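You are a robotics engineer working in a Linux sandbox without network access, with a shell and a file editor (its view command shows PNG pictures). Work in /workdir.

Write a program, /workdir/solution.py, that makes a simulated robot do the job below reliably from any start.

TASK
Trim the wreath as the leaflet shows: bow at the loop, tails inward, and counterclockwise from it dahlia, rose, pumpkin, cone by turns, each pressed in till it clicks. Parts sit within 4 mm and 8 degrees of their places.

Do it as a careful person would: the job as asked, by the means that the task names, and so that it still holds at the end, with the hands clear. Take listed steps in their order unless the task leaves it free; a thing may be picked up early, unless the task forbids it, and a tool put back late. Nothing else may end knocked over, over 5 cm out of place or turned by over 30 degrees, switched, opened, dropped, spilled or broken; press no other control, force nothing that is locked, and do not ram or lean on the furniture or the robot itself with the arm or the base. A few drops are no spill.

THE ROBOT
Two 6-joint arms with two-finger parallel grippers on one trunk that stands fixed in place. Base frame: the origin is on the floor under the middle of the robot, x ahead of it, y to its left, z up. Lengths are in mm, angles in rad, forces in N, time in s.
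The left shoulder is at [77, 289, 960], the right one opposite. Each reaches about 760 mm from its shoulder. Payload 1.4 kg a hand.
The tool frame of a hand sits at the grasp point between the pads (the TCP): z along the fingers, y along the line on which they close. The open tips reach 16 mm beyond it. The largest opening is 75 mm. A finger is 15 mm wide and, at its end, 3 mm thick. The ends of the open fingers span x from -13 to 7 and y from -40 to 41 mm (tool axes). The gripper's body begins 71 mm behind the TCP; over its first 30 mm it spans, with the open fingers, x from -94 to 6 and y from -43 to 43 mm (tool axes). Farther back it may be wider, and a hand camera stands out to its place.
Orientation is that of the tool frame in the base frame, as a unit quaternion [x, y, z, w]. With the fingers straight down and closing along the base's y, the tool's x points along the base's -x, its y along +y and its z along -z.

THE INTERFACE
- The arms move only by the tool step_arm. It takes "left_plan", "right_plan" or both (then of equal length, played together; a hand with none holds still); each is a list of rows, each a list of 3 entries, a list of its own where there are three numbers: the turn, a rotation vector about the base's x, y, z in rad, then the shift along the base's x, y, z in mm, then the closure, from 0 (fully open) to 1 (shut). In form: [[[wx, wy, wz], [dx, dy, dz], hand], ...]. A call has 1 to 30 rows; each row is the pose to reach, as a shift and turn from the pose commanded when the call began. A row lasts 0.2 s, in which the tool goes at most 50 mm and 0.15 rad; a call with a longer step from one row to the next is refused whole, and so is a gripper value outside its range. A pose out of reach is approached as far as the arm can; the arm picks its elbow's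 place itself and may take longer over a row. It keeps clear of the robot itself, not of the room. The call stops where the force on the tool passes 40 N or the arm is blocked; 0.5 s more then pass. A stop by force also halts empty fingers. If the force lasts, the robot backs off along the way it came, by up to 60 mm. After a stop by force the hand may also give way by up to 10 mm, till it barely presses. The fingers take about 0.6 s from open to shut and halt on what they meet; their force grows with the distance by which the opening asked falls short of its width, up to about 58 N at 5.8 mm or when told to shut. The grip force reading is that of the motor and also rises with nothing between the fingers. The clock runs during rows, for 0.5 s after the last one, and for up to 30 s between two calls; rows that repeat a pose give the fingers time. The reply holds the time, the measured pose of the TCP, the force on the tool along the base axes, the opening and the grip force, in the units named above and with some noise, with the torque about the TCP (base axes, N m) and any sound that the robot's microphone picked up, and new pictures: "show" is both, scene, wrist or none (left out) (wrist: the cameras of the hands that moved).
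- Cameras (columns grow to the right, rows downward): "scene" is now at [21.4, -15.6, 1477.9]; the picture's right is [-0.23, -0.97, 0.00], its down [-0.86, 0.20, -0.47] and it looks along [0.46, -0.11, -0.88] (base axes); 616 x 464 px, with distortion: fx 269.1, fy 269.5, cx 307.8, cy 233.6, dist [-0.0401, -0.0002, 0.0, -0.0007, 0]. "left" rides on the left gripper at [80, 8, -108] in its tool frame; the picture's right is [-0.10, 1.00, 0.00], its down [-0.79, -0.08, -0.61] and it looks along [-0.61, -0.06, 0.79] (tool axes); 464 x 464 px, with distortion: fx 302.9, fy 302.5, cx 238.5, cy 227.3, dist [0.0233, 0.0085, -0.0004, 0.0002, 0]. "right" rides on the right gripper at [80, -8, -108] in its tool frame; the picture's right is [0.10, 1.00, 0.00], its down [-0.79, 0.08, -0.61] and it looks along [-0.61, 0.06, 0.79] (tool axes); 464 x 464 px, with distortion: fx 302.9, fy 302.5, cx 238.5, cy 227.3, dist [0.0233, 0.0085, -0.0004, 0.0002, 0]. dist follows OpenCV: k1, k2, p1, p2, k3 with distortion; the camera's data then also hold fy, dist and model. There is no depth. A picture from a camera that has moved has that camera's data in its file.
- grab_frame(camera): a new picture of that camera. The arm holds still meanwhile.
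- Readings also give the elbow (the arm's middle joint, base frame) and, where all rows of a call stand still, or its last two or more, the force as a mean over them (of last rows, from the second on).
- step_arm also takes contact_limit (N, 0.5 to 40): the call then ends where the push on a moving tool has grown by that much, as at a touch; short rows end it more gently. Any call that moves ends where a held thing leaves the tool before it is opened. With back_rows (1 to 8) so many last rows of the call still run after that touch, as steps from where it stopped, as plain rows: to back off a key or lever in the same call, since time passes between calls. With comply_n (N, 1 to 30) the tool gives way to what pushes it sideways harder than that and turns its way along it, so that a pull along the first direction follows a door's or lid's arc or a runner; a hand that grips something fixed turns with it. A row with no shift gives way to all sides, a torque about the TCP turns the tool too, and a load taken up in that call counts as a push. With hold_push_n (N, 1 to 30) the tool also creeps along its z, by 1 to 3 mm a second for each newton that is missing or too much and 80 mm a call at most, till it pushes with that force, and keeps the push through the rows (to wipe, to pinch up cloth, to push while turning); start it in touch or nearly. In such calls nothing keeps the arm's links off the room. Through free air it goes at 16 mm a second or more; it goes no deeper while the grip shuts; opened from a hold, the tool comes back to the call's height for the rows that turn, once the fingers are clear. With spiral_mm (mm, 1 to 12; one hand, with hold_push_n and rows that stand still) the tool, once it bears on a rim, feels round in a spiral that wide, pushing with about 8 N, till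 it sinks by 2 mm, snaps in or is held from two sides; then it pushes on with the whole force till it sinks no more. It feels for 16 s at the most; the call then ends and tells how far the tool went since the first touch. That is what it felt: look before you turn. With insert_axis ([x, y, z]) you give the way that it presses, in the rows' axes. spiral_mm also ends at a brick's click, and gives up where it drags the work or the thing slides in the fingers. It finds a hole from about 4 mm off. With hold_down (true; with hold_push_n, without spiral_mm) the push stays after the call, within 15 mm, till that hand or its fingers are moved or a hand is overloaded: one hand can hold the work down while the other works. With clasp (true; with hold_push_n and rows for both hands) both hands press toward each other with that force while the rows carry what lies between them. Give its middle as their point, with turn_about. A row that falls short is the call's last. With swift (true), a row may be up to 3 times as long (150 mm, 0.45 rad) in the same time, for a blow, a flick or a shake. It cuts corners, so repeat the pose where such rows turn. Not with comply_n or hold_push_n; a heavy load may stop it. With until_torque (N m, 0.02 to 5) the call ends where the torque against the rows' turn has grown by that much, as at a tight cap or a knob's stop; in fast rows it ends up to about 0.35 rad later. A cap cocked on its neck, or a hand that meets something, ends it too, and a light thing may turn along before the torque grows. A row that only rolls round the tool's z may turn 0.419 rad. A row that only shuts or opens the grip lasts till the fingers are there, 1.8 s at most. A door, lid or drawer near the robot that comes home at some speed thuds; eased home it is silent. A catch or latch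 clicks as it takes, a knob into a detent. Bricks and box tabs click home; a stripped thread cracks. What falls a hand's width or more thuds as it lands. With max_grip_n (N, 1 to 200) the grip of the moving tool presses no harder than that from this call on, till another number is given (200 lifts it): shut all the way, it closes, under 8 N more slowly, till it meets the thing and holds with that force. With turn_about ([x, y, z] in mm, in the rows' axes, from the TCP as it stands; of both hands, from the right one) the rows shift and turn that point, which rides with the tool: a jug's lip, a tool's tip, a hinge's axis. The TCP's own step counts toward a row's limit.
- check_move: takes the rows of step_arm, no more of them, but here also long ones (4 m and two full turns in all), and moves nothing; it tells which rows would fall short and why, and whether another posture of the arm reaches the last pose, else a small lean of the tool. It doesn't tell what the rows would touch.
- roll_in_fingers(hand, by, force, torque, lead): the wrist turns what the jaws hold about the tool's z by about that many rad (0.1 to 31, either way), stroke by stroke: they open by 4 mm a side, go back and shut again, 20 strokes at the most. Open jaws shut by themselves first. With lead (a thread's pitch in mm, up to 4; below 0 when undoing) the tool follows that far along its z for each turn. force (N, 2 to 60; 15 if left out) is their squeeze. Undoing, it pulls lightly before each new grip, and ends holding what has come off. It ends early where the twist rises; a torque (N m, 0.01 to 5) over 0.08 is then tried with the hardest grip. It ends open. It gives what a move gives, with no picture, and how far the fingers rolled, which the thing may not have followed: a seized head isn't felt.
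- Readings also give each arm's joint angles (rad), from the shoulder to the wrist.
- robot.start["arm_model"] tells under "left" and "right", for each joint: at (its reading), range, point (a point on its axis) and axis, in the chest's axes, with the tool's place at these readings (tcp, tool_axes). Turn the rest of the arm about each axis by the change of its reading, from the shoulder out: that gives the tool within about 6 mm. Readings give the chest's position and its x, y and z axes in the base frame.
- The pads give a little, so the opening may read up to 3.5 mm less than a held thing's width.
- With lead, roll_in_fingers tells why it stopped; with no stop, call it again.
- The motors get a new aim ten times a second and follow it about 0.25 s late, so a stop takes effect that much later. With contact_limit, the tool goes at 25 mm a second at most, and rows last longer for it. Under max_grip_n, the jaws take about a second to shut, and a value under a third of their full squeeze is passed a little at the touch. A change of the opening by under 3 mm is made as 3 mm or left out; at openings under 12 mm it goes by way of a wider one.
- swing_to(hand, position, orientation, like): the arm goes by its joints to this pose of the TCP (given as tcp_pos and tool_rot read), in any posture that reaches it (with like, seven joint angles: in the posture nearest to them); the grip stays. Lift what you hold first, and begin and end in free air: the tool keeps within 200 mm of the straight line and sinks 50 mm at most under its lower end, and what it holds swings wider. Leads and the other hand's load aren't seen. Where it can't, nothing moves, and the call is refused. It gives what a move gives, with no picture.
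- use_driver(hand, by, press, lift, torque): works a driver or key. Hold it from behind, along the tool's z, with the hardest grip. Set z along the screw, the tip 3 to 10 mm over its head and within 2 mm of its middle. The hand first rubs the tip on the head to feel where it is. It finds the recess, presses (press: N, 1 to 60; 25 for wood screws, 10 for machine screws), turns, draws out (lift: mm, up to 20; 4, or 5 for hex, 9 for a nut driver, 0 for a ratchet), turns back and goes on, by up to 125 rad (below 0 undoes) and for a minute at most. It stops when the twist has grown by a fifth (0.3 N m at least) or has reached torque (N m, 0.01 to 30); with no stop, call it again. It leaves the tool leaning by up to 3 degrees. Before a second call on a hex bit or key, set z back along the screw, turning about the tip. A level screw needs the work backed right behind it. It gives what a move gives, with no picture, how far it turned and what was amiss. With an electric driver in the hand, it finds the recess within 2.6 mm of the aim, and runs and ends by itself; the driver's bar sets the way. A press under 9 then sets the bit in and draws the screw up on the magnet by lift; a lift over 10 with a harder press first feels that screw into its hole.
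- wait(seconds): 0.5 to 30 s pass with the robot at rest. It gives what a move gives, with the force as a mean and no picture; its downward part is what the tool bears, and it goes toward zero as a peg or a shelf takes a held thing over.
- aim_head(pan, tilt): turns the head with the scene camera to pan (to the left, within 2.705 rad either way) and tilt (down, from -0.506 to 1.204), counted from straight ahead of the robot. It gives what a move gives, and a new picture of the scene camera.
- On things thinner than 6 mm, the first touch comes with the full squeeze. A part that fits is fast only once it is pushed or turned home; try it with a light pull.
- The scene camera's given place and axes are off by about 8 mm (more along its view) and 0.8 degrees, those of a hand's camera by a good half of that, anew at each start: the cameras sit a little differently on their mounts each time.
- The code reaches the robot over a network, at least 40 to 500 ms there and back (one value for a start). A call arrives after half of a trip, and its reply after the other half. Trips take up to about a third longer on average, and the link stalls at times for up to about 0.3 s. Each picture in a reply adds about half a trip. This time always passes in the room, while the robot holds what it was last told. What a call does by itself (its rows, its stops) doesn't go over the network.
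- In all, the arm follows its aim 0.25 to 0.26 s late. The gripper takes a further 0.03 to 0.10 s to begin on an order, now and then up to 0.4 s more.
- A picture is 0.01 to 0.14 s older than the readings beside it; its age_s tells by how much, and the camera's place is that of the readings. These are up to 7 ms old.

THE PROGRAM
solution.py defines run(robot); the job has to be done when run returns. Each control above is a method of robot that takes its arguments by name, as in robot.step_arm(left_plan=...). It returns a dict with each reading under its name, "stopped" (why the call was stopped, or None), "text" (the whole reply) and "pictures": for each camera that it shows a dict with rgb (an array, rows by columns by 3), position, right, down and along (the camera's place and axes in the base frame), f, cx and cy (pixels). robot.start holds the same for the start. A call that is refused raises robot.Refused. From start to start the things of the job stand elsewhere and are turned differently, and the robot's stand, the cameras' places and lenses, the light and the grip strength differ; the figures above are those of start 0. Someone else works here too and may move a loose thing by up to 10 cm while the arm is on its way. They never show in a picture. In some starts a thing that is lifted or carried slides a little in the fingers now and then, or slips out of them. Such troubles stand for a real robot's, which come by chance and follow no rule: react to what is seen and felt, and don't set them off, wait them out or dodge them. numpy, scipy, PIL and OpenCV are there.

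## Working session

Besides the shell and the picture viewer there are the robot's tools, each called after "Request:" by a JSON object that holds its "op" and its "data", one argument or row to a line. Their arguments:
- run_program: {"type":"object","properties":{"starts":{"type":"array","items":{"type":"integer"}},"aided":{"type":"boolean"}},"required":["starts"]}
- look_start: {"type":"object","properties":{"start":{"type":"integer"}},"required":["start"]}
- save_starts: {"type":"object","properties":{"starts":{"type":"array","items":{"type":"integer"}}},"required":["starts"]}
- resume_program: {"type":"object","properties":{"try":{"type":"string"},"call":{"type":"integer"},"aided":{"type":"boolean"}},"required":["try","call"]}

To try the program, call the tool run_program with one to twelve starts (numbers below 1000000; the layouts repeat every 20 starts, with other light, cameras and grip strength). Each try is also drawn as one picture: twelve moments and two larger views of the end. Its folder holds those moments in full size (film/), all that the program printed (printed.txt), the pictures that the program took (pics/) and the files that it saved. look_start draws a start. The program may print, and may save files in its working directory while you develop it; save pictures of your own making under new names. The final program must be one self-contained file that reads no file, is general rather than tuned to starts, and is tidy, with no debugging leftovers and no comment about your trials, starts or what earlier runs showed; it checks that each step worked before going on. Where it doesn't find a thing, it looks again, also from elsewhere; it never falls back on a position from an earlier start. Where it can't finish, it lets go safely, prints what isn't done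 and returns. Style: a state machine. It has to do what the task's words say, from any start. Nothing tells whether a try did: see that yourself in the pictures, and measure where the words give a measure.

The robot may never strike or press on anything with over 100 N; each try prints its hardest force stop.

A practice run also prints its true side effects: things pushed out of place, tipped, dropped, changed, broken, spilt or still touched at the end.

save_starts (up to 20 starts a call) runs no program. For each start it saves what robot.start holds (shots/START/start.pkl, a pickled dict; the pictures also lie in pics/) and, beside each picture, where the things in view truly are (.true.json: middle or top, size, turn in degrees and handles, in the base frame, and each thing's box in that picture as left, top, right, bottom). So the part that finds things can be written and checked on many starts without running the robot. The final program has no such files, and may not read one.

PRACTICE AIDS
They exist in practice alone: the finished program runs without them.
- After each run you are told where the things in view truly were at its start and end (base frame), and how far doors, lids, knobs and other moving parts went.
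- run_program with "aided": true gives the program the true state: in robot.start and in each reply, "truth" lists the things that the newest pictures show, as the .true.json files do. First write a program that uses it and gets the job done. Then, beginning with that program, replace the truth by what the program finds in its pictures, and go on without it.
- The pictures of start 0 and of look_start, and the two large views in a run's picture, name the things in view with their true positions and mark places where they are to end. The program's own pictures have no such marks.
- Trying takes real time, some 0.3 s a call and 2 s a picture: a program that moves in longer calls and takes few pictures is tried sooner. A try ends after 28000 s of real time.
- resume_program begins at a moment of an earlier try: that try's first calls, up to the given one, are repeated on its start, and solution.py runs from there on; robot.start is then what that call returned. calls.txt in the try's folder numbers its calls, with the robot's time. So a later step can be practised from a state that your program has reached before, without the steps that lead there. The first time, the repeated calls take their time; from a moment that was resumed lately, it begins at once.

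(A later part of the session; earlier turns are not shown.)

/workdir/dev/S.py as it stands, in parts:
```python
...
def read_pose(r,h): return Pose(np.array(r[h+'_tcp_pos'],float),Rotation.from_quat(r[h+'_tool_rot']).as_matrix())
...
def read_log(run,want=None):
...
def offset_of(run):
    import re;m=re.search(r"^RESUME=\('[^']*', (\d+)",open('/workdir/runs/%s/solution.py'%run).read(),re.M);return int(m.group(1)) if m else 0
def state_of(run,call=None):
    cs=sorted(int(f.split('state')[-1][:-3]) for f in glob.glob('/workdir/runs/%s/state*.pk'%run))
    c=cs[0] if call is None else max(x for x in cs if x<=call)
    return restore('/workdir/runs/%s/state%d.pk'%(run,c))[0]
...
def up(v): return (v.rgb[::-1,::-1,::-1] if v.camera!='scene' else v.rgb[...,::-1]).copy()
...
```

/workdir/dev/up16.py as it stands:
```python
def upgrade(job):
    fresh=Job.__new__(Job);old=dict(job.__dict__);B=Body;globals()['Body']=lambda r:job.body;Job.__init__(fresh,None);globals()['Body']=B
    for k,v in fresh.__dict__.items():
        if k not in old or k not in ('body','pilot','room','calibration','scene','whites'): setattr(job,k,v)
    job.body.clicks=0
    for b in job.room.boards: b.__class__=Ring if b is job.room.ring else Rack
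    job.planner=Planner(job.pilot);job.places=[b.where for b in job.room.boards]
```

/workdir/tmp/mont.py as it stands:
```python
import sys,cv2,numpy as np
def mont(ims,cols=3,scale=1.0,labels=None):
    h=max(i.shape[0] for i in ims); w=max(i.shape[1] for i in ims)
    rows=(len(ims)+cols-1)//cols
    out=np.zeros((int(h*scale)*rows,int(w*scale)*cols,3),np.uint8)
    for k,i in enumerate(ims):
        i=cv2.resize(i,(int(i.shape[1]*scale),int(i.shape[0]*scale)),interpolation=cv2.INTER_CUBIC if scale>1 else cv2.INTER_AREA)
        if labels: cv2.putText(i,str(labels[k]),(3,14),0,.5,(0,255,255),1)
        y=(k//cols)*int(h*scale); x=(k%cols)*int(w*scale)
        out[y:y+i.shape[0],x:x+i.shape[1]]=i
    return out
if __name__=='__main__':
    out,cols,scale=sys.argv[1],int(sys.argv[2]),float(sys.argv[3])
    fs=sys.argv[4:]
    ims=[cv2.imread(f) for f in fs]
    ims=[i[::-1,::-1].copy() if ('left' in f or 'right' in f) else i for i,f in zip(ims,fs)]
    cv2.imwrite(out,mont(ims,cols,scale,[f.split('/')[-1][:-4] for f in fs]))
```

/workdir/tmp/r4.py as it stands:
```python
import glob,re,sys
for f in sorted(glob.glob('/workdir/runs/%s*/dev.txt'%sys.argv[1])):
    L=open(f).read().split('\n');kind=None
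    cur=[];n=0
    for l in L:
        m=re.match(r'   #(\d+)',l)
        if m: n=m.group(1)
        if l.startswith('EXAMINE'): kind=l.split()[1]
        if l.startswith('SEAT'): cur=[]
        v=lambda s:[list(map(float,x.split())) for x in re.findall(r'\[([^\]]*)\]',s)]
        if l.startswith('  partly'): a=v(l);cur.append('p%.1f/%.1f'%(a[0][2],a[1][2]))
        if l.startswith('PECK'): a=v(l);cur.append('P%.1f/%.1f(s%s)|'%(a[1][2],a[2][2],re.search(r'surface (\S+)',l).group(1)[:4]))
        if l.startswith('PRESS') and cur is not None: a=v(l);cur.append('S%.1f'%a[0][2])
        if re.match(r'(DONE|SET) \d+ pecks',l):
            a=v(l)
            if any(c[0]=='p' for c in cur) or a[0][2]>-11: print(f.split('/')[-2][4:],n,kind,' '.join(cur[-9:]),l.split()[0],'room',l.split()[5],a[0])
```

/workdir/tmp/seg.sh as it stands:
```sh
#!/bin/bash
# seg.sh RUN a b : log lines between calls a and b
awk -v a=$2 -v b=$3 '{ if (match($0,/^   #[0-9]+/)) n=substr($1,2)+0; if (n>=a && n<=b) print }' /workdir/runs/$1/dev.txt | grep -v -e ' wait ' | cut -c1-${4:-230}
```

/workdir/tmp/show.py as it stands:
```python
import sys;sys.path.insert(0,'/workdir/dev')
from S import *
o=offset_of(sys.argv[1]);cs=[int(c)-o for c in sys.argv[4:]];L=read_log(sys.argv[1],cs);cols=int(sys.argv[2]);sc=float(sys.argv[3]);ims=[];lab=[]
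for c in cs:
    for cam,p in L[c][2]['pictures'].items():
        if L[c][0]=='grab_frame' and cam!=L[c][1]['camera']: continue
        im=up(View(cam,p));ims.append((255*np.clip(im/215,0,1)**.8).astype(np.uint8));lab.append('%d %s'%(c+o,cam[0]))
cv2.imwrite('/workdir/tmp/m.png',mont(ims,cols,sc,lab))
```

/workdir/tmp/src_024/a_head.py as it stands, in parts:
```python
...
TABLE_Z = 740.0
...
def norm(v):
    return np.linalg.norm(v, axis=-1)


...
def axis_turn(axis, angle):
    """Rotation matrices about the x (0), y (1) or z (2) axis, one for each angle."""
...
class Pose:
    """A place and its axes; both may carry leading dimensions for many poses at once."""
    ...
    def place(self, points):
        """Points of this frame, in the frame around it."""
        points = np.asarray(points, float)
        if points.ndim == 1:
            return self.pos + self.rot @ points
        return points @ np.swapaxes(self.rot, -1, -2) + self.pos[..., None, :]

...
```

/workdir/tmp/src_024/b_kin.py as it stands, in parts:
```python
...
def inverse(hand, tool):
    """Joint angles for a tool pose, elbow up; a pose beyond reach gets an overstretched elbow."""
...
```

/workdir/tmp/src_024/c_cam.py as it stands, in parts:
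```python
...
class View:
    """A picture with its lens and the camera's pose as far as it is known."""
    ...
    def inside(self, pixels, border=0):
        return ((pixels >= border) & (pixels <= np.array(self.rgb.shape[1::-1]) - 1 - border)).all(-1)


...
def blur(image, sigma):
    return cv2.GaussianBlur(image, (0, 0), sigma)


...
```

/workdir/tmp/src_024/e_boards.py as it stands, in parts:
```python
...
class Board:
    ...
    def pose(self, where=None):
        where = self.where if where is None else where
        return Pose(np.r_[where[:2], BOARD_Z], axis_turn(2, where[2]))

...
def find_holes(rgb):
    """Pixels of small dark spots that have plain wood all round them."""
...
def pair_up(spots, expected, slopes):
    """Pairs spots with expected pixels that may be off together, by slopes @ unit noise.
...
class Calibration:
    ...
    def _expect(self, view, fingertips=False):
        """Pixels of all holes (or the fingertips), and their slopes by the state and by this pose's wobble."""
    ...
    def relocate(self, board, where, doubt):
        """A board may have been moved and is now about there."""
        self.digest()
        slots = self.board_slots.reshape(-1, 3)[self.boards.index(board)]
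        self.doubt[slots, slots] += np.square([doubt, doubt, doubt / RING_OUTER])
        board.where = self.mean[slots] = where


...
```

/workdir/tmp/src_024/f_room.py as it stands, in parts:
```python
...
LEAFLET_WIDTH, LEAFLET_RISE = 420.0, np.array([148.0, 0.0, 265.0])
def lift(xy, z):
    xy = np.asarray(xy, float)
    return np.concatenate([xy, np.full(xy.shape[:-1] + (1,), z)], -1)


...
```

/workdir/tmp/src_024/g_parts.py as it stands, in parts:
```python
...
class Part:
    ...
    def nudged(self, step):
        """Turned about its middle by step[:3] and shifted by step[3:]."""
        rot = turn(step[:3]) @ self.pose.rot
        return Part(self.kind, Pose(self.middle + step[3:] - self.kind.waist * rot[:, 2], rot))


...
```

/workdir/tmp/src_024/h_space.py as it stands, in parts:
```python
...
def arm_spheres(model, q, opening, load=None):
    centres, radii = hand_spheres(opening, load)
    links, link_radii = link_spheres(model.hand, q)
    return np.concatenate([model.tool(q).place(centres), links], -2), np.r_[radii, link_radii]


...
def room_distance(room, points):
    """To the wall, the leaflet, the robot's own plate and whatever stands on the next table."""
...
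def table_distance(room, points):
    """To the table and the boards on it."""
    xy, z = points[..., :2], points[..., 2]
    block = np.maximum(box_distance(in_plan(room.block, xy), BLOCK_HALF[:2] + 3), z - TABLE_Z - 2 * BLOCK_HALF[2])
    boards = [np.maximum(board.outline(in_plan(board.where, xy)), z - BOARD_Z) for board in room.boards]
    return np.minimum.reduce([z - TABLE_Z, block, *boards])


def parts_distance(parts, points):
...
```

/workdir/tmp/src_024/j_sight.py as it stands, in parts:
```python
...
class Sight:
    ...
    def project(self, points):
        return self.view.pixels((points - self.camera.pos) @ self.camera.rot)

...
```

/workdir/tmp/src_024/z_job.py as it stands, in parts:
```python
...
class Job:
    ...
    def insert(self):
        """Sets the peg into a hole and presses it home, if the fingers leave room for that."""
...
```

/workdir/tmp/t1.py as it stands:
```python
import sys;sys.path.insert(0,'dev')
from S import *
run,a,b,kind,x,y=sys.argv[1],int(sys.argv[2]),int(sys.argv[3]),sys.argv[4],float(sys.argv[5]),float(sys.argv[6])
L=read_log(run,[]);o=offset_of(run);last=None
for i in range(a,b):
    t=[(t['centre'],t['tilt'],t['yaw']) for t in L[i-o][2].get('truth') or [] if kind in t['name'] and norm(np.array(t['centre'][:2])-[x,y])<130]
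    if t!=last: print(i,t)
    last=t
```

View /workdir/tmp/m.png

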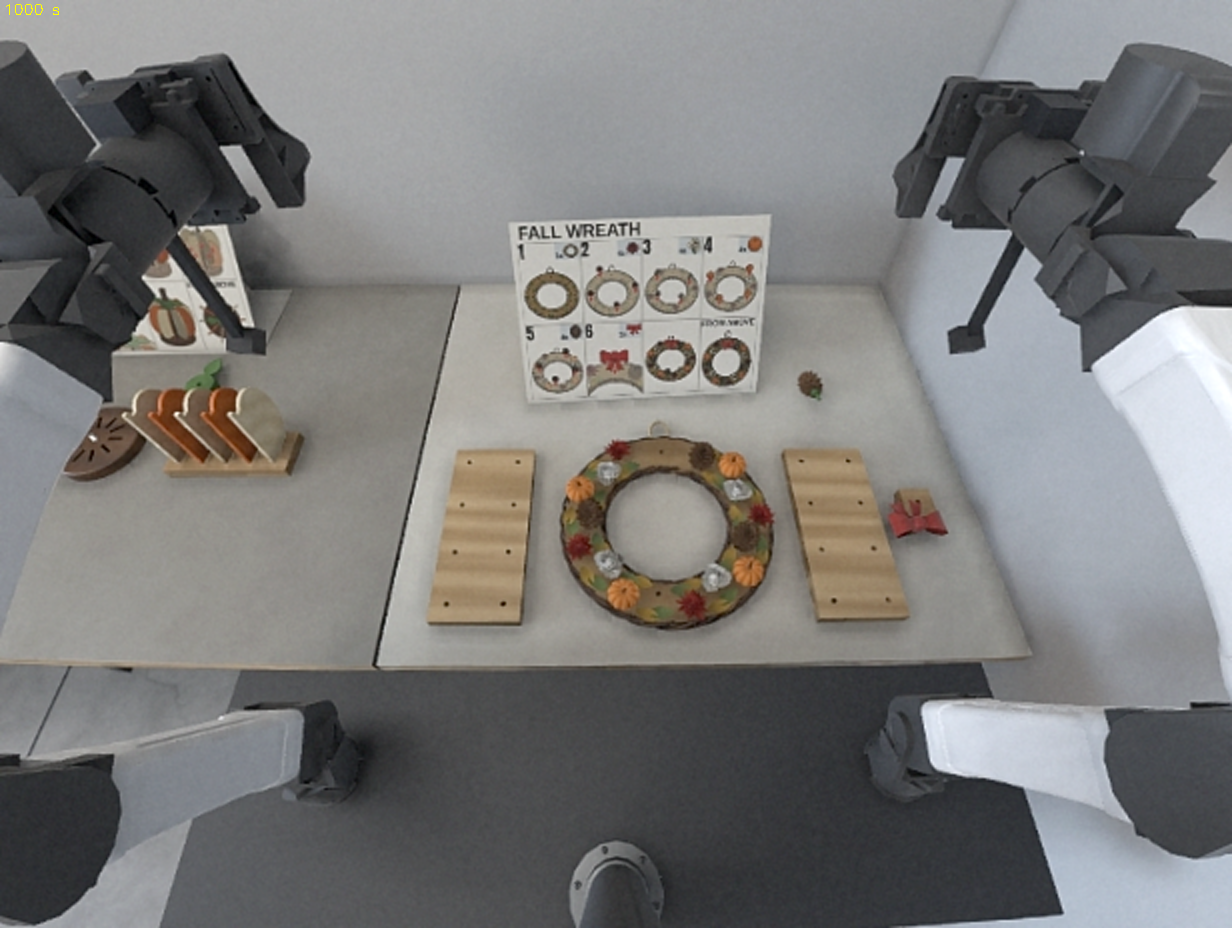

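```bash
cd /workdir && cat > tmp/r5.py <<'E'
import sys,glob,re;sys.path.insert(0,'/workdir/dev')
from S import *
def show(run,a,b,h):
    L=read_log(run,[]);o=offset_of(run);last=None
    for i in range(a,b+1):
        n,k,r=L[i-o]
        if h+'_tcp_pos' not in r: continue
        p=read_pose(r,h);q=inverse(h,p);pl=k.get(h+'_plan');aim=''
        if pl and last is not None: aim=inverse(h,last.nudged(np.r_[pl[-1][0],pl[-1][1]]))
        print(i,n[:4],len(pl) if pl else '',np.array(pl[-1][1]) if pl else '',p.pos,'q',q,'aim',aim,r.get('clock'),[l for l in r['text'].split('\n') if 'reach' in l or 'stopped' in l] or '')
        last=p
show(sys.argv[1],int(sys.argv[2]),int(sys.argv[3]),sys.argv[4])
E
python3 tmp/r5.py 024_start16 1054 1064 right; python3 tmp/r5.py 024_start16 1075 1084 right; grep -n grab_frame runs/024_start16/dev.txt | grep scene | awk '{print $2}' | tr '\n' ' '
```

```text
1055 step   [500.6  85.7 930.6] q [0.72 0.77 1.09 0.54 1.59 0.08] aim  1797.2 
1056 step 5 [  65.6 -120.2    6.4] [568.9 -37.4 947.5] q [ 0.44  0.96  0.6   1.03  1.36 -0.37] aim [ 0.45  1.    0.57  1.05  1.36 -0.37] 1798.9 
1057 wait   [565.9 -37.7 938.8] q [ 0.44  0.97  0.6   1.03  1.36 -0.37] aim  1799.9 
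1058 wait   [567.3 -37.1 941.4] q [ 0.45  0.97  0.59  1.03  1.36 -0.37] aim  1801.0 
1059 wait   [567.4 -37.1 941.4] q [ 0.45  0.98  0.59  1.04  1.36 -0.37] aim  1802.0 
1061 step 4 [ 35.79  48.62 -35.23] [601.3  10.  877.1] q [ 0.45  0.95  1.03  0.37  1.23 -0.28] aim [ 0.45  0.88  1.08  0.31  1.23 -0.27] 1803.8 
1062 step 2 [ 1.33  2.5  29.07] [609.7  16.1 937.4] q [ 0.45  0.84  1.08  0.28  1.22 -0.27] aim [ 0.45  0.88  1.08  0.31  1.23 -0.27] 1804.8 
1063 wait   [608.   15.  933.7] q [ 0.45  0.84  1.09  0.27  1.23 -0.27] aim  1805.8 
1064 step 13 [-123.71 -314.04  331.86] [ 482.  -297.7 1262.2] q [ 0.   -0.25  1.65  0.23  1.56 -0.  ] aim [ 0.   -0.25  1.65  0.2   1.57 -0.  ] 1809.0 
1075 wait   [556.4 -50.5 934.1] q [ 0.43  0.88  0.79  0.96  1.35 -0.4 ] aim  1827.6 
1077 step 4 [ 45.56  59.68 -28.07] [605.7   8.4 905.8] q [ 0.44  0.89  1.06  0.34  1.22 -0.29] aim [ 0.44  0.87  1.09  0.31  1.22 -0.28] 1829.3 
1078 step 4 [ -4.96   2.75 -66.45] [601.2  11.7 844.6] q [ 0.45  0.94  1.22  0.1   1.22 -0.28] aim [ 0.45  0.95  1.22  0.11  1.22 -0.28] 1830.7 
1079 step 3 [ -0.93  -0.77 -13.71] [599.9  11.7 831.2] q [ 0.45  0.96  1.24  0.07  1.22 -0.28] aim [ 0.45  0.97  1.23  0.08  1.22 -0.28] 1831.8 
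1080 step 2 [ 0.37 -0.77 -0.31] [600.9  11.6 831. ] q [ 0.45  0.97  1.22  0.08  1.22 -0.28] aim [ 0.45  0.97  1.23  0.08  1.22 -0.28] 1832.8 
1081 step 2 [-0.45 -0.98 -0.11] [599.2  10.1 826.7] q [ 0.45  0.97  1.23  0.08  1.22 -0.28] aim [ 0.45  0.97  1.23  0.08  1.22 -0.28] 1833.8 
1082 step 2 [ 1.59 -0.07  4.19] [600.1  10.1 828.8] q [ 0.45  0.97  1.23  0.08  1.22 -0.28] aim [ 0.45  0.97  1.23  0.08  1.22 -0.28] 1834.7 
1083 step 7 [-14.23  -8.57 -31.59] [599.    9.1 821.7] q [ 0.45  0.98  1.24  0.07  1.22 -0.28] aim [ 0.45  1.    1.25  0.12  1.23 -0.28] 1836.7 
1084 step 12 [ -8.71  -5.77 -15.79] [596.6   7.  812.3] q [ 0.45  0.99  1.25  0.07  1.23 -0.29] aim [ 0.45  0.99  1.26  0.09  1.23 -0.29] 1839.7 
#72 #82 #122 #173 #214 #224 #234 #244 #255 #264 #274 #284 #294 #304 #314 #323 #335 #344 #355 #395 #440 #478 #496 #514 #531 #573 #651 #737 #847 #921 #946 #984 #1029 #1065 #1092 #1134 #1212 #1385 
```

```bash
cd /workdir && cat > tmp/r6.py <<'E'
import sys,glob,re;sys.path.insert(0,'/workdir/dev')
from S import *
# hand spheres at a call, drawn on the state's scene picture, with room model
run,st,c,h=sys.argv[1],int(sys.argv[2]),int(sys.argv[3]),sys.argv[4]
job=state_of(run,st);L=read_log(run,[]);r=L[c][2];room=job.room;v=job.scene
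q=inverse(h,read_pose(r,h));cen,radii=arm_spheres(job.body.models[h],q,r[h+'_width'])
d=room_distance(room,cen)-radii;print('room gap',d.min(),cen[d.argmin()],d.argmin(),len(d),'leaflet',room.leaflet[:2],np.degrees(room.leaflet[2]),'wall',room.wall)
d=table_distance(room,cen)-radii;print('table gap',d.min(),cen[d.argmin()])
d=parts_distance(job.planner.loose+[job.part],cen)-radii;print('parts gap',d.min(),cen[d.argmin()],d.argmin())
k=3;im=cv2.resize(up(v),None,fx=k,fy=k,interpolation=cv2.INTER_CUBIC)
P=Pose(lift(room.leaflet[:2],TABLE_Z),axis_turn(2,room.leaflet[2]));w=np.array([0,LEAFLET_WIDTH/2,0])
cv2.polylines(im,[(k*v.project(P.place([w,w+LEAFLET_RISE,-w+LEAFLET_RISE,-w]))+1).astype(np.int32)],True,(0,0,255),1)
for p,rr in zip(cen,radii): cv2.circle(im,tuple((k*v.project(p[None])[0]).astype(int).tolist()),int(k*rr*269/norm(p-v.pose.pos)),(255,0,0),1)
cv2.imwrite('tmp/m.png',im[250:1100,600:1700])
E
python3 tmp/r6.py 024_start5 543 548 right;  python3 tmp/r6.py 024_start5 543 550 right; python3 tmp/t1.py 024_start5 536 556 pumpkin 746 -294; python3 tmp/r6.py 024_start5 543 548 right
```

```text
room gap 45.64668081774157 [ 210.12 -304.86  981.72] 106 110 leaflet [752.  -35.5] 10.0 wall -506.0
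table gap 33.89650890005919 [ 741.15 -312.59  775.31]
parts gap -6.618309497833252 [ 742.44 -307.47  775.45] 42
room gap 38.47854087699881 [ 211.23 -305.49  973.31] 106 110 leaflet [752.  -35.5] 10.0 wall -506.0
table gap -4.049156600245055 [ 723.8  -311.61  737.36]
parts gap 1.1612796783447266 [ 715.28 -309.87  747.8 ] 54
536 [([746.0, -294.0, 758.0], 57, 14.0)]
548 [([750.0, -295.0, 759.0], 56, 10.0)]
549 [([749.0, -295.0, 759.0], 56, 10.0)]
550 [([749.0, -295.0, 759.0], 57, 10.0)]
552 [([734.0, -286.0, 758.0], 60, 60.0)]
room gap 45.64668081774157 [ 210.12 -304.86  981.72] 106 110 leaflet [752.  -35.5] 10.0 wall -506.0
table gap 33.89650890005919 [ 741.15 -312.59  775.31]
parts gap -6.618309497833252 [ 742.44 -307.47  775.45] 42
```

View /workdir/tmp/m.png

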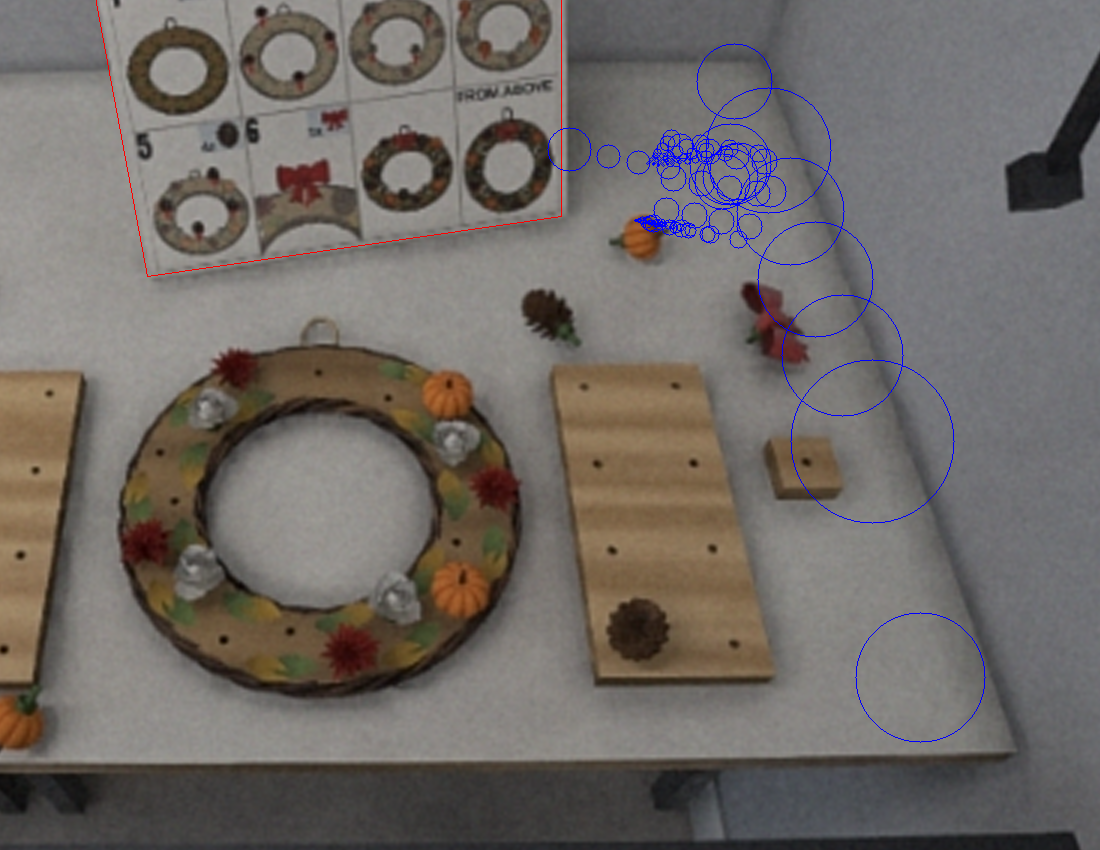

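```bash
cd /workdir
grep -B3 '  holes' runs/024_start9/dev.txt | tail -30 | grep -e grab -e holes; grep -B3 -A1 '  holes' runs/024_start5/dev.txt | grep -B3 'slid [345]' | grep -e grab -e holes; cat src/k_eyes.py
```

```text
   #1075 grab_frame {'camera': 'left'}
  holes [16 14 28] True moved [ 0.  -0.3  0. ] slid 0.11
   #1119 grab_frame {'camera': 'right'}
  holes [] False moved [0. 0. 0.] slid 0.23
   #1132 grab_frame {'camera': 'right'}
  holes [] False moved [0. 0. 0.] slid 0.21
   #1147 grab_frame {'camera': 'right'}
  holes [] False moved [0. 0. 0.] slid 0.20
   #1161 grab_frame {'camera': 'right'}
  holes [] False moved [0. 0. 0.] slid 0.09
   #1175 grab_frame {'camera': 'right'}
  holes [0] True moved [-0.1 -1.5  0. ] slid 0.08
   #774 grab_frame {'camera': 'right'}
  holes [12 28 30 29  0 31] True moved [-0.5 -1.   0. ] slid 3.42
   #787 grab_frame {'camera': 'right'}
  holes [12 28 30 29 16  0 31] True moved [ 0.1 -0.1  0. ] slid 4.89
   #800 grab_frame {'camera': 'right'}
  holes [12 28 30 29  0 31] True moved [-0.1  0.3  0. ] slid 4.59
   #813 grab_frame {'camera': 'right'}
  holes [12 28 30 29  0 31] True moved [-0.  -0.2  0. ] slid 4.47
   #827 grab_frame {'camera': 'right'}
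  holes [12 28 30 29  0 31] True moved [-0.1  0.2  0. ] slid 5.02
   #840 grab_frame {'camera': 'right'}
  holes [12 28 30 29  0 31] True moved [ 0.  -0.3  0. ] slid 4.25
# ---------------------------------------------------------------- looking round

def table_colour(views, ring):
    """The colour that the table inside the ring has in these pictures of one camera."""
    points = lift(ring.where[:2] + np.array(list(itertools.product(range(-40, 41, 20), repeat=2))), TABLE_Z)
    colours = []
    for view in views:
        shown = view.inside(view.project(points), 3) & ((view.camera == "scene") | in_open_view(view.pose.local(points)))
        colours.append(sample(view.rgb, view.project(points))[shown])
    return np.median(np.vstack(colours), 0)


def trued_pose(view, pixels, points):
    """The pose near the given one from which the head's camera shows these points at these pixels."""
    doubt = np.r_[rad([0.8] * 3), [8.0] * 3]

    def seen(step):
        return view.pixels(view.pose.nudged(step * doubt).local(points)).ravel()
    slopes = np.stack([seen(step) - seen(0 * step) for step in np.eye(6)], 1)
    step = np.linalg.solve(slopes.T @ slopes + np.eye(6), slopes.T @ (pixels.ravel() - seen(np.zeros(6))))
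    return view.pose.nudged(step * doubt)


def spread_out(q, count, first):
    """Indices of joint angles that lie far apart, from the first on and in an order that keeps the way short."""
    weighted = q * [1.5, 1.5, 1.5, 1.0, 1.2, 0.6]
    chosen = [first]
    while len(chosen) < min(count, len(q)):
        chosen.append(norm(weighted[:, None] - weighted[chosen]).min(1).argmax())
    tour = [chosen.pop(0)]
    while chosen:
        tour.append(chosen.pop(np.abs(q[chosen] - q[tour[-1]]).max(1).argmin()))
    return tour


def calibration_tour(pilot, hand):
    """Joint angles from which a hand's camera sees the ring from all sides, and the rack on its side."""
    ring = pilot.room.ring
    q, cameras = pilot.viewpoints(hand, ring.pose().pos, [230.0, 290.0, 350.0], margin=35)
    seen = in_open_view(cameras.local(ring.holes())).sum(1)
    steep = unit(cameras.pos - ring.pose().pos)[:, 2]
    good = (seen >= 8) & (steep > 0.4)
    tour = list(q[good][spread_out(q[good], 7, (seen + 8 * steep)[good].argmax())]) if good.any() else []
    for rack in pilot.room.racks:
        if (rack.where[1] - ring.where[1]) * HANDS[hand] > 0:
            for end in rack.pose().place([[-90.0, 0, 0], [90.0, 0, 0]]):
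                q, cameras = pilot.viewpoints(hand, end, [230.0, 290.0], margin=25)
                seen = sum(worth * in_open_view(cameras.local(board.holes())).sum(1) for board, worth in ((rack, 1.3), (ring, 0.3)))
                tour += [q[(seen + 8 * unit(cameras.pos - end)[:, 2]).argmax()]] if len(q) else []
    return tour


def search_tour(pilot, hand):
    """Joint angles for steep looks over a hand's half of the table."""
    room, tour = pilot.room, []
    edge = room.left if HANDS[hand] > 0 else room.wall
    for share, ahead in ((0.8, -170), (0.8, 0), (0.8, 170), (0.4, 200), (0.4, 0), (0.4, -170), (0, -170), (0, 0), (0, 170)):
        target = lift(room.ring.where[:2] + [ahead, share * (edge - room.ring.where[1])], TABLE_Z)
        q, cameras = pilot.viewpoints(hand, target, [270.0, 330.0])
        tour += [q[(unit(cameras.pos - target)[:, 2] - 0.1 * norm(q - REST)).argmax()]] if len(q) else []
    return tour


def hidden_cost(planner, cameras, point):
    """How nearly the boards and other parts stand between these cameras and a point."""
    lines = point + unit(cameras - point)[:, None] * np.arange(32.0, 130.0, 8.0)[:, None]
    gaps = np.minimum(table_distance(planner.room, lines), parts_distance(planner.placed() + planner.loose, lines))
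    return np.clip(1 - gaps.min(1) / 16, 0, 2)


def close_views(planner, hand, point):
    """Joint angles for four slanted looks at a point of the table; the first two lie far apart."""
    q, cameras = planner.pilot.viewpoints(hand, point, [165.0, 215.0, 275.0])
    if not len(q):
        raise Setback("a part lies beyond the cameras' reach")
    directions = unit(cameras.pos - point)
    costs = ((np.arcsin(directions[:, 2]) - rad(35)) / rad(30)) ** 2 + 2 * hidden_cost(planner, cameras.pos, point)
    costs += 0.15 * norm(q - REST) + stretch(q) + (norm(cameras.pos - point) / 250) ** 4
    order = np.argsort(costs)
    best = order[np.unique(np.round(directions[order] * 8), axis=0, return_index=True)[1]]
    apart = np.minimum(angle_between(directions[best, None], directions[best]), rad(75)) / rad(22)
    pairs = costs[best, None] + costs[best] - apart
    chosen = list(np.unravel_index(pairs.argmin(), pairs.shape))
    for more in range(2):
        chosen.append((costs[best] - apart[chosen].min(0)).argmin())
    return q[best[chosen]]


def side_view(pilot, hand, sights):
    """Joint angles from which the other hand's camera sees the stem of what this hand holds from a new side, or None."""
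    tool = pilot.body.tool(hand)
    part = pilot.loads[hand].on(tool)
    stem = part.pose.place(np.outer([0.0, 10.0, 20.0], UP))
    q, cameras = pilot.viewpoints(OTHER[hand], stem[2], [150.0, 185.0], margin=15)
    directions = unit(cameras.pos - stem[1])
    taken = unit(tool.place([sight.camera.pos for sight in sights]) - stem[1])
    costs = 2 * ((directions @ np.vstack([taken, part.axis]).T) ** 2).sum(1) + 0.1 * norm(q - REST) + stretch(q)
    best = np.argsort(costs)[:300]
    lines = (stem[:, None] + directions[best, None, None] * np.arange(6.0, 100.0, 6.0)[:, None]).reshape(len(best), -1, 3)
    centres, radii = hand_spheres(pilot.body.width(hand))
    gaps = sphere_gaps(lines, np.zeros(lines.shape[1]), tool.place(centres), radii)
    return q[best[(costs[best] + np.clip(1 - gaps / 6, 0, 2)).argmin()]] if len(q) else None


def hole_view(planner, hand, tool, hole):
    """Joint angles near a tool's pose over a hole, from which its camera sees the hole past what it holds."""
    pilot, model = planner.pilot, planner.body.models[hand]
    back, rise, nod = grid_of(np.arange(-40.0, 81.0, 20.0), np.arange(0.0, 41.0, 20.0), rad(np.arange(-40, 41, 10)))
    rot = tool.rot @ axis_turn(1, nod)
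    ahead = unit(np.cross(tool.rot[:, 1], UP))
    tools = lifted(Pose(tool.pos - np.outer(back, ahead), rot), planner.body.width(hand), pilot.loads[hand])
    tools = tools.shifted(np.outer(rise, UP))
    q, cameras = model.joints(tools), tools @ model.mount()
    local = cameras.local(hole[None])[:, 0]
    lines = hole + unit(cameras.pos - hole)[:, None] * np.arange(20.0, 140.0, 6.0)[:, None]
    centres, radii = pilot.spheres(hand, q)
    gaps = np.minimum(sphere_gaps(lines, np.zeros(lines.shape[1]), centres, radii), parts_distance(planner.placed(), lines).min(1))
    costs = norm(q - model.joints(tool)) + 2 * (1 - unit(cameras.pos - hole)[:, 2]) + 3 * np.clip(1 - gaps / 14, 0, 1)
    costs += 20 * np.maximum(np.abs(local[:, :2]).max(1) / np.maximum(local[:, 2], 1) - 0.55, 0)
    return q[np.where((joint_room(q) > 0) & (pilot.air(hand, q) > 2), costs, np.inf).argmin()]
```

```bash
cd /workdir && python3 tmp/show.py 024_start9 4 1 1119 1132 1161 1175; cp tmp/m.png tmp/m1.png; cat src/j_sight.py
```

```text
# ---------------------------------------------------------------- seeing parts

def soft(value, width):
    return np.clip(0.5 + value / width, 0, 1)


def crinkle(light, plain, sigma):
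    """How much the brightness varies on a small scale, among the plain pixels alone."""
    def mean(image, width):
        return blur(image * plain, width) / (blur(plain, width) + 1e-3)
    return mean(np.abs(mean(light, sigma / 3) - mean(light, sigma)), sigma)


def colour_maps(image):
    """How surely each pixel has each of the parts' colours; one half where the dark hands may hide it."""
    red, green, blue = np.moveaxis(blur(image, 0.7), 2, 0)
    total = red + green + blue + 0.06
    hue = (green - blue) / np.maximum(red - blue, 0.02)
    strength = (red - blue) / (red + 0.02)
    chroma = (np.maximum.reduce([red, green, blue]) - np.minimum.reduce([red, green, blue])) / total
    warm = np.minimum(soft(hue - 0.16, 0.1), soft(0.6 - hue, 0.1))
    grey = np.minimum(soft(0.07 - chroma, 0.04), soft(green - 0.3, 0.1))
    petals = crinkle(np.log(image.mean(2) + 0.02), cv2.erode(np.float32(grey > 0.5), disc(1)), 3.0)
    maps = {"green": soft((green - np.maximum(red, blue)) / total - 0.025, 0.04),
            "red": soft((red - green - 3 * np.maximum(green - blue, 0)) / total - 0.07, 0.08),
            "orange": np.minimum.reduce([warm, soft(strength - 0.54, 0.12), soft(red - 0.4, 0.1)]),
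            "brown": np.minimum.reduce([warm, soft(strength - 0.2, 0.12), soft(0.44 - red, 0.16)]),
            "pale": grey * (0.2 + 0.8 * soft(petals - 0.024, 0.02))}
    for name in ("brown", "pale"):
        maps[name] = cv2.morphologyEx(maps[name], cv2.MORPH_CLOSE, disc(2))
    hidden = 0.5 * np.minimum(soft(0.06 - chroma, 0.03), soft(0.36 - green, 0.12))
    return {name: np.maximum(sure, hidden).astype(np.float32) for name, sure in maps.items()}


def hand_mask(view, tool, opening):
    """Where a hand at this pose covers the picture."""
    finger = np.array([(x, opening / 2 + y, z) for z, low, high, thick in FINGER_SECTIONS
                       for x in (low, high) for y in (0, thick)])
    palm = np.array(list(itertools.product([-94.0, 8.0], [-43.0, 43.0], [-88.0, -60.0])))
    mask = np.zeros(view.rgb.shape[:2], np.uint8)
    for corners in (finger, finger * [1, -1, 1], palm):
        cv2.fillConvexPoly(mask, cv2.convexHull(view.project(tool.place(corners)).astype(np.int32)), 1)
    return cv2.dilate(mask, disc(3)) > 0


class Sight:
    """A view's colours, with the camera's pose in the frame in which a part is sought and how far off that may be."""

    def __init__(self, view, white, hands=(), frame=None, doubt=0.5):
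        self.view, self.doubt = view, doubt
        self.camera = view.pose if frame is None else frame.inverse() @ view.pose
        self.image = view.rgb.astype(np.float32) / np.float32(white)
        self.maps = colour_maps(self.image)
        for tool, opening in hands:
            covered = hand_mask(view, tool, opening)
            self.maps["brown"][covered] = self.maps["pale"][covered] = 0.5

    def project(self, points):
        return self.view.pixels((points - self.camera.pos) @ self.camera.rot)

    def scale(self, point):
        """Pixels for a millimetre at this point."""
        return self.view.focal[0] / max(norm(point - self.camera.pos), 30.0)


def outline(part, sight):
    """Points on the visible edges of a part's pieces, with their normals in the picture and their pieces."""
    pieces, scale = part.kind.pieces, sight.scale(part.middle)
    corners = [part.pose.place(piece.corners) for piece in pieces]
    corners = [c[cv2.convexHull(sight.project(c).astype(np.float32), returnPoints=False)[:, 0]] for c in corners]
    hulls = [sight.project(c) for c in corners]
    sides = [unit(np.roll(hull, -1, 0) - hull) @ [[0, -1], [1, 0]] for hull in hulls]
    found = []
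    for i, piece in enumerate(pieces):
        loop = np.vstack([corners[i], corners[i][:1]])
        run = np.r_[0, np.cumsum(norm(np.diff(sight.project(loop), axis=0)))]
        marks = np.arange(0, run[-1], scale * (0.8 + piece.rough))
        points = np.stack([np.interp(marks, run, column) for column in loop.T], 1)
        normals = sides[i][np.searchsorted(run, marks, "right") - 1]
        beside = sight.project(points) + 1.2 * scale * normals
        sightline = points[:, None] + unit(sight.camera.pos - points)[:, None] * np.arange(3.0, 60, 3)[:, None]
        shown = part.distance(sightline).min(1) > -1.3
        for j, other in enumerate(pieces):
            if j != i and other.colour == piece.colour:
                shown &= ((beside[:, None] - hulls[j]) * sides[j]).sum(-1).max(1) > 0
        found.append((points[shown], normals[shown], np.full(shown.sum(), i)))
    return [np.concatenate(column) for column in zip(*found)]


def find_edges(part, sight, reach):
    """For a part's outline: how far out each true edge lies (in mm) and how clear it is."""
    points, normals, index = outline(part, sight)
    offsets, clear = np.zeros(len(points)), np.zeros(len(points))
    for i, piece in enumerate(part.kind.pieces):
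        mine = index == i
        if not mine.any():
            continue
        start, outwards = sight.project(points[mine])[:, None], normals[mine][:, None] * sight.scale(part.middle)
        side = int(4 * (2.6 + piece.rough / 2))
        count = int(4 * (reach + 0.5 + 1.5 * piece.rough)) + side
        steps = np.arange(-count, count + 1) / 4
        profiles = sample(sight.maps[piece.colour], start + outwards * steps[:, None], 0.5)
        kernel = np.sin(np.pi * np.arange(-side, side + 1) / side)
        change = np.lib.stride_tricks.sliding_window_view(profiles, len(kernel), 1) @ (-2 * kernel / np.abs(kernel).sum())
        best = (change - 0.15 * np.abs(steps[side:-side] / steps[-side])).argmax(1)
        found = steps[side + best]
        clear[mine] = soft(change[np.arange(len(best)), best] - 0.58, 0.16) * (best > 0) * (best < change.shape[1] - 1)
        if piece.rough < 1:
            colours = sample(sight.image, start + outwards * (found[:, None] + np.linspace(-2.4, 2.4, 17))[..., None])
            inner, outer = colours[:, :3].mean(1, keepdims=True), colours[:, -3:].mean(1, keepdims=True)
            contrast = ((inner - outer) ** 2).sum(-1)
            shares = np.clip(((colours[:, 3:-3] - outer) * (inner - outer)).sum(-1) / (contrast + 1e-6), 0, 1)
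            found = found + (contrast[:, 0] > 0.02) * 0.3 * (shares - 0.5).sum(1)
        offsets[mine] = found
    return points, normals, index, offsets, clear


def likeness(part, sight, floor=-np.inf):
    """The area of a part's picture that has the due colours, less the area that hasn't: of its head and its stem."""
    labels = np.zeros(sight.image.shape[:2], np.uint8)
    pieces = part.kind.pieces
    for piece in pieces if part.pose.local(sight.camera.pos)[2] > 23 else pieces[::-1]:
        corners = np.maximum(part.pose.place(piece.corners), [-np.inf, -np.inf, floor])
        hull = cv2.convexHull(np.int32(8 * sight.project(corners)))
        cv2.fillConvexPoly(labels, hull, 2 if piece.colour == "green" else 1, shift=3)
    return np.array([(2 * sight.maps[colour][labels == label] - 1).sum() for label, colour
                     in ((1, part.kind.colour), (2, "green"))]) / sight.scale(part.middle) ** 2


@dataclass
class Fit:
    """A part fitted to pictures: the covariance of its turn and shift, and how much of its head and stem was seen."""
    part: Part
    cover: np.ndarray
    head: float
    stem: float

    @property
    def tilt_doubt(self):
        across = self.part.pose.rot[:, :2 if self.part.kind.round else 3]
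        return np.sqrt(np.linalg.eigvalsh(across.T @ self.cover[:3, :3] @ across)[-1])

    @property
    def place_doubt(self):
        return np.sqrt(np.linalg.eigvalsh(self.cover[3:, 3:])[-1])


def spread(angle, shift):
    return np.diag(np.r_[np.broadcast_to(angle, 3), np.broadcast_to(shift, 3)] ** 2)


def fit_part(guess, cover, sights, reaches=(5.0, 4.0, 3.0, 2.0, 1.5, 1.0, 1.0)):
    """Moves a part from a guess, which may be off by this covariance, till its edges lie on those in the pictures."""
    size = 6 + 3 * len(sights)
    prior = np.diag(np.r_[np.zeros(6), np.repeat([sight.doubt ** -2 for sight in sights], 3)])
    prior[:6, :6] = np.linalg.inv(cover)
    roughs = np.array([piece.rough for piece in guess.kind.pieces])
    state, part = np.zeros(size), guess
    for reach in reaches:
        normal, pull, seen = prior.copy(), -prior @ state, []
        for n, sight in enumerate(sights):
            own = slice(6 + 3 * n, 9 + 3 * n)
            moved = part.nudged(np.r_[np.zeros(3), state[own]])
            points, normals, index, offsets, clear = find_edges(moved, sight, reach)
            shifts = sight.project(points[:, None] + np.eye(3)) - sight.project(points)[:, None]
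            outwards = (shifts * normals[:, None]).sum(-1) / sight.scale(part.middle)
            slopes = np.zeros((len(points), size))
            slopes[:, :3], slopes[:, 3:6], slopes[:, own] = np.cross(points - moved.middle, outwards), outwards, outwards
            noise = np.hypot(roughs[index], 0.5 / sight.scale(part.middle))
            agree = clear / (1 + (offsets / (1.5 * noise + 0.5 * (reach - 1))) ** 2)
            weight = agree / (2 * noise + 0.5 * (reach - 1)) ** 2
            normal += slopes.T @ (slopes * weight[:, None])
            pull += slopes.T @ (offsets * weight)
            seen.append((agree, index))
        step = np.linalg.solve(normal, pull)
        state, part = state + step, part.nudged(step[:6])
    agree, index = (np.concatenate(column) for column in zip(*seen))
    head = index >= len(roughs) - len(guess.kind.head)
    return Fit(part, np.linalg.inv(normal)[:6, :6], agree[head].sum() / max(head.sum(), 1), agree[index < 2].sum())


def seen_in_hand(held, sight):
    """Where the hand's own camera sees the tip and the middle of a held part, in millimetres across its view."""
    part = fit_part(held, spread(0.06, 4.0), [sight]).part
    return sight.project([part.pose.pos, part.middle]) / sight.scale(held.middle)


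def postures(kind):
    """Axes in which a part may lie."""
    if kind.round:
        share, yaw = np.linspace(1, -1, 260), 2.4 * np.arange(260)
        return axis_turn(2, yaw) @ axis_turn(1, np.arccos(share))
    yaw, pitch, roll = grid_of(rad(np.arange(0, 360, 12)), rad([-26, -8, 8, 30]), rad([-32, -12, 0, 12, 32, 180]))
    return axis_turn(2, yaw) @ axis_turn(1, pitch) @ axis_turn(0, roll)


def probes(kind):
    """Points about a part's middle that are to show its colour (positive weight), not to show it, or to be green."""
    points = np.random.default_rng(1).uniform(kind.corners.min(0) - 12, kind.corners.max(0) + 12, (4000, 3))
    depth = kind.distance(points)
    inside = points[(depth < (-2 if kind.round else 0.5)) & (points[:, 2] > 24)][:36]
    outside = points[(depth > 5) & (depth < 9) & (points[:, 2] > 20)][:24]
    stem = np.outer([2.0, 7.0, 12.0, 17.0, 20.0], UP)
    return [(0, 1.0, inside), (0, -0.6, outside), (1, 0.5 if kind.round else 0.1, stem)]


def seek_part(kind, sights, centre, reach, sockets=None, expected=None):
    """The best fit of a part whose middle is within a reach of the centre, however it lies, and its likeness.

    With sockets, the holes that it may stand in, it is sought on the table and is upright in case of doubt.
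    An expected part, too, wins in case of doubt.
    """
    cell, rim = 3.0, 21
    count = np.ceil(np.broadcast_to(reach, 3) / cell).astype(int)
    cells = centre + cell * np.stack(np.meshgrid(*[np.arange(-n - rim, n + rim + 1) for n in count], indexing="ij"), -1)
    votes = np.ones((2,) + cells.shape[:3], np.float32)
    for sight in sights:
        head, green = (blur(sight.maps[name], 1.2 * sight.scale(centre)) for name in (kind.colour, "green"))
        both = np.dstack([head, np.maximum(np.minimum(1.4 * green, 1), 0.4 * head)])
        votes = np.minimum(votes, np.moveaxis(sample(both, sight.project(cells), 0.5), -1, 0))
    rots, cells = postures(kind), cells[rim:-rim, rim:-rim, rim:-rim]
    scores = np.zeros((len(rots), *cells.shape[:3]), np.float32)
    for layer, weight, points in probes(kind):
        shifts = rim + np.round((points - kind.waist * UP) @ np.swapaxes(rots, 1, 2) / cell).astype(int).clip(-rim, rim)
        windows = np.lib.stride_tricks.sliding_window_view(votes[layer] * np.float32(weight / len(points)), cells.shape[:3])
        for shift in np.swapaxes(shifts, 0, 1):
            scores += windows[tuple(shift.T)]
    if sockets is not None:
        above = cells[0, 0, :, 2] + ((kind.corners - kind.waist * UP) @ rots[:, 2].T).min(0)[:, None] - TABLE_Z
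        scores -= (0.03 * np.maximum(-3 - above, 0) + 0.004 * np.maximum(above - 7, 0))[:, None, None]
    flat = scores.reshape(len(rots), -1)
    best, places, found = flat.max(1), cells.reshape(-1, 3)[flat.argmax(1)], []

    def worth(part, floor=-np.inf):
        return np.mean([likeness(part, sight, floor) for sight in sights], 0) @ [1.0, 2.0]

    def consider(guess, cover, floor=-np.inf, favour=1.0):
        fit = fit_part(guess, cover, sights)
        if favour == 1 and sockets is not None and kind.round and angle_between(fit.part.axis, UP) < rad(35):
            return
        score = worth(fit.part, floor)
        found.append((score + (favour - 1) * abs(score) + 4 * fit.stem, fit))

    if expected is not None:
        consider(expected, spread(0.15, 4.0), favour=1.05)
    if sockets is not None and kind.round:
        nearest = sockets[norm(sockets - places[0]).argmin()]
        if norm((nearest - places[0])[:2]) < 10:
            consider(Part(kind, Pose(nearest - RACK_DEPTH * UP, rots[0])), spread(0.004, [1.5, 1.5, 0.5]), BOARD_Z, 1.2)
        else:
            consider(Part(kind, Pose(lift(places[0, :2], TABLE_Z), rots[0])), spread(0.004, [6.0, 6.0, 0.7]), favour=1.15)
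    guesses = []
    for attempt in range(4 if kind.round else 40):
        i = best.argmax()
        guesses.append(Part(kind, Pose(places[i] - kind.waist * rots[i, :, 2], rots[i])))
        alike = angle_between(rots[..., 2], rots[i, :, 2]) < 0.4
        best[alike & (kind.round | (angle_between(rots[..., 0], rots[i, :, 0]) < 0.4))] = -np.inf
    for guess in guesses[:2] + sorted(guesses[2:], key=worth)[-4:]:
        consider(guess, spread(0.25, 6.0))
    score, fit = max(found, key=lambda pair: pair[0])
    return fit, score
```

View /workdir/tmp/m1.png

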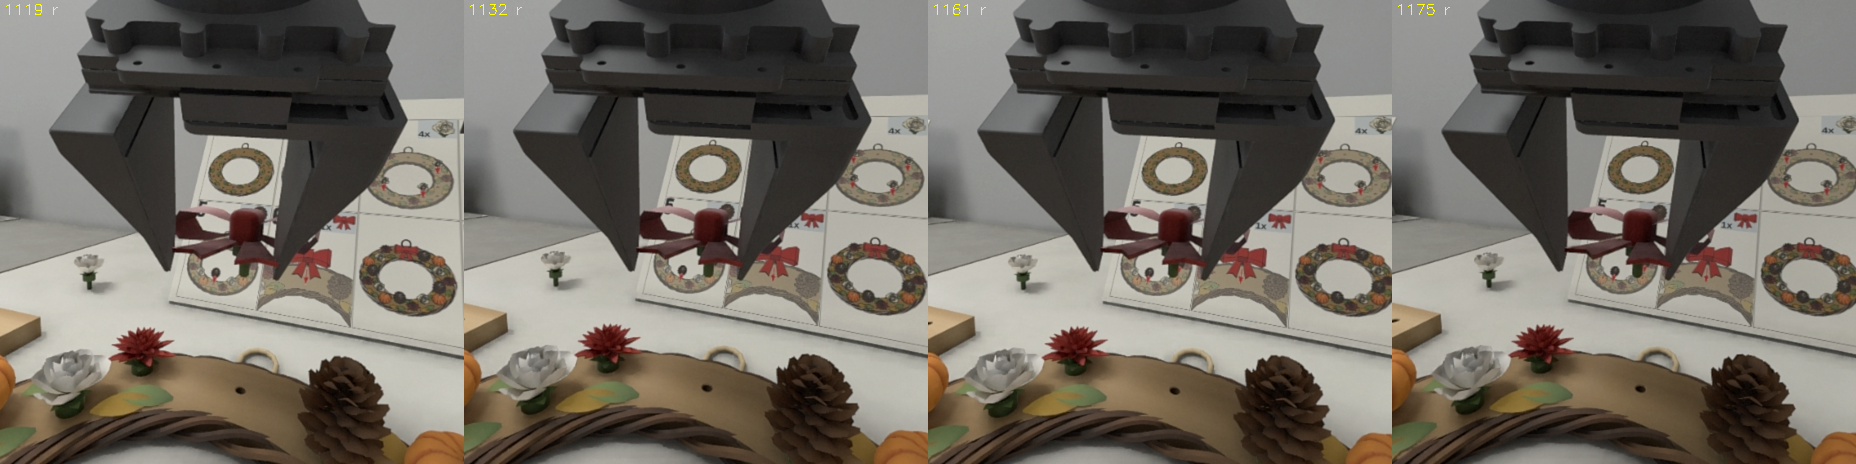

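```bash
cd /workdir && cat > tmp/r7.py <<'E'
import sys,glob,re;sys.path.insert(0,'/workdir/dev')
from S import *
run='024_start9'
for st,c in ((1114,1119),(1128,1132),(1156,1161),(1170,1175)):
    job=state_of(run,c);L=read_log(run,[c]);r=L[c][2];v=View('right',r['pictures']['right']);v.q=inverse('right',read_pose(r,'right'))
    C=job.calibration;C.relocate(job.room.ring,job.room.ring.where,2.5)
    spots=find_holes(v.rgb);e,sl,w=C._expect(v);near=np.flatnonzero(v.inside(e,-60))
    spread_=np.concatenate([sl@np.linalg.cholesky(C.doubt),1.5*w],-1)
    print(c,'exp0',e[0],'sd',norm(spread_[0])*1.3,'spots',spots.round().tolist(), pair_up(spots,e[near],1.3*spread_[near]) if len(spots) else None)
    x,y=e[0].astype(int);print(blur(v.rgb.astype(np.float32),.7)[y-14:y+15:2,x-14:x+15:2,0].astype(int)) if c==1119 else 0
E
python3 tmp/r7.py; grep -h '  holes' runs/024*/dev.txt | awk -F']' '{n=split($1,a," "); print n-1-(a[2]=="["), ($2 ~ /True/)}' | sort | uniq -c
```

```text
     26 0 0
     11 1 0
     10 1 1
      3 10 1
      1 11 1
      4 12 1
      1 13 1
      1 14 1
      1 15 1
      1 2 0
      7 2 1
      1 3 0
     19 3 1
     28 4 1
     32 5 1
     30 6 1
     17 7 1
     16 8 1
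     10 9 1Traceback (most recent call last):
  File "/workdir/tmp/r7.py", line 5, in <module>
    job=state_of(run,c);L=read_log(run,[c]);r=L[c][2];v=View('right',r['pictures']['right']);v.q=inverse('right',read_pose(r,'right'))
                                                                                                                 ~~~~~~~~~^^^^^^^^^^^
  File "/workdir/dev/S.py", line 10, in read_pose
    def read_pose(r,h): return Pose(np.array(r[h+'_tcp_pos'],float),Rotation.from_quat(r[h+'_tool_rot']).as_matrix())
                                             ~^^^^^^^^^^^^^^
KeyError: 'right_tcp_pos'
```

```bash
cd /workdir && sed -i "s/v.q=inverse('right',read_pose(r,'right'))/v.q=inverse('right',read_pose(L[c-1][2],'right'))/" tmp/r7.py && python3 tmp/r7.py;  grep '  holes' runs/024*/dev.txt | grep False | grep -v start0
```

```text
1119 exp0 [227.01  73.46] sd [6.91 5.08] spots [[138.0, 14.0], [126.0, 21.0], [223.0, 73.0]] (np.float64(1.0226094975412998), array([2]), array([0]))
[[ 86  87  89  90  91  92  93  95  96  97  98 100 101 102 103]
 [ 84  86  88  88  90  90  92  94  95  96  97  99 101 103 104]
 [ 83  85  86  86  88  89  91  92  93  95  97  99 101 102 103]
 [ 81  83  85  84  86  88  89  91  92  94  96  97  99 101 102]
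 [ 79  81  82  83  84  85  88  89  91  93  94  96  98  99 101]
 [ 78  79  80  74  61  59  73  86  89  92  93  95  96  98 100]
 [ 78  78  73  43  24  15  20  52  85  90  91  93  95  97  98]
 [ 76  76  70  40  22  12   7  24  74  87  89  91  92  93  95]
 [ 74  74  75  60  36  22  20  43  75  85  87  89  90  91  93]
 [ 74  75  75  74  69  62  61  72  81  83  86  88  88  90  92]
 [ 75  75  74  75  77  76  77  78  80  83  84  87  87  89  91]
 [ 75  74  76  76  78  78  78  79  80  82  83  84  85  87  89]
 [ 75  76  77  77  78  78  79  79  81  81  82  82  83  86  88]
 [ 75  75  76  78  79  80  80  81  82  82  84  84  84  85  86]
 [ 75  76  77  77  79  80  80  81  82  83  85  85  85  86  86]]
1132 exp0 [224.22  76.11] sd [9.25 6.25] spots [[124.0, 24.0], [140.0, 39.0], [102.0, 83.0], [221.0, 75.0]] (np.float64(3.0341116026505857), array([3]), array([0]))
1161 exp0 [220.68  73.11] sd [12.77  8.16] spots [[131.0, 36.0], [217.0, 73.0], [95.0, 81.0], [111.0, 96.0]] (np.float64(3.5741665738393653), array([1]), array([0]))
1175 exp0 [218.77  75.27] sd [14.13  8.9 ] spots [[215.0, 75.0], [109.0, 97.0]] (np.float64(5.161894509814668), array([0]), array([0]))
runs/024_start9/dev.txt:  holes [] False moved [0. 0. 0.] slid 0.23
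runs/024_start9/dev.txt:  holes [] False moved [0. 0. 0.] slid 0.21
runs/024_start9/dev.txt:  holes [] False moved [0. 0. 0.] slid 0.20
runs/024_start9/dev.txt:  holes [] False moved [0. 0. 0.] slid 0.09
```

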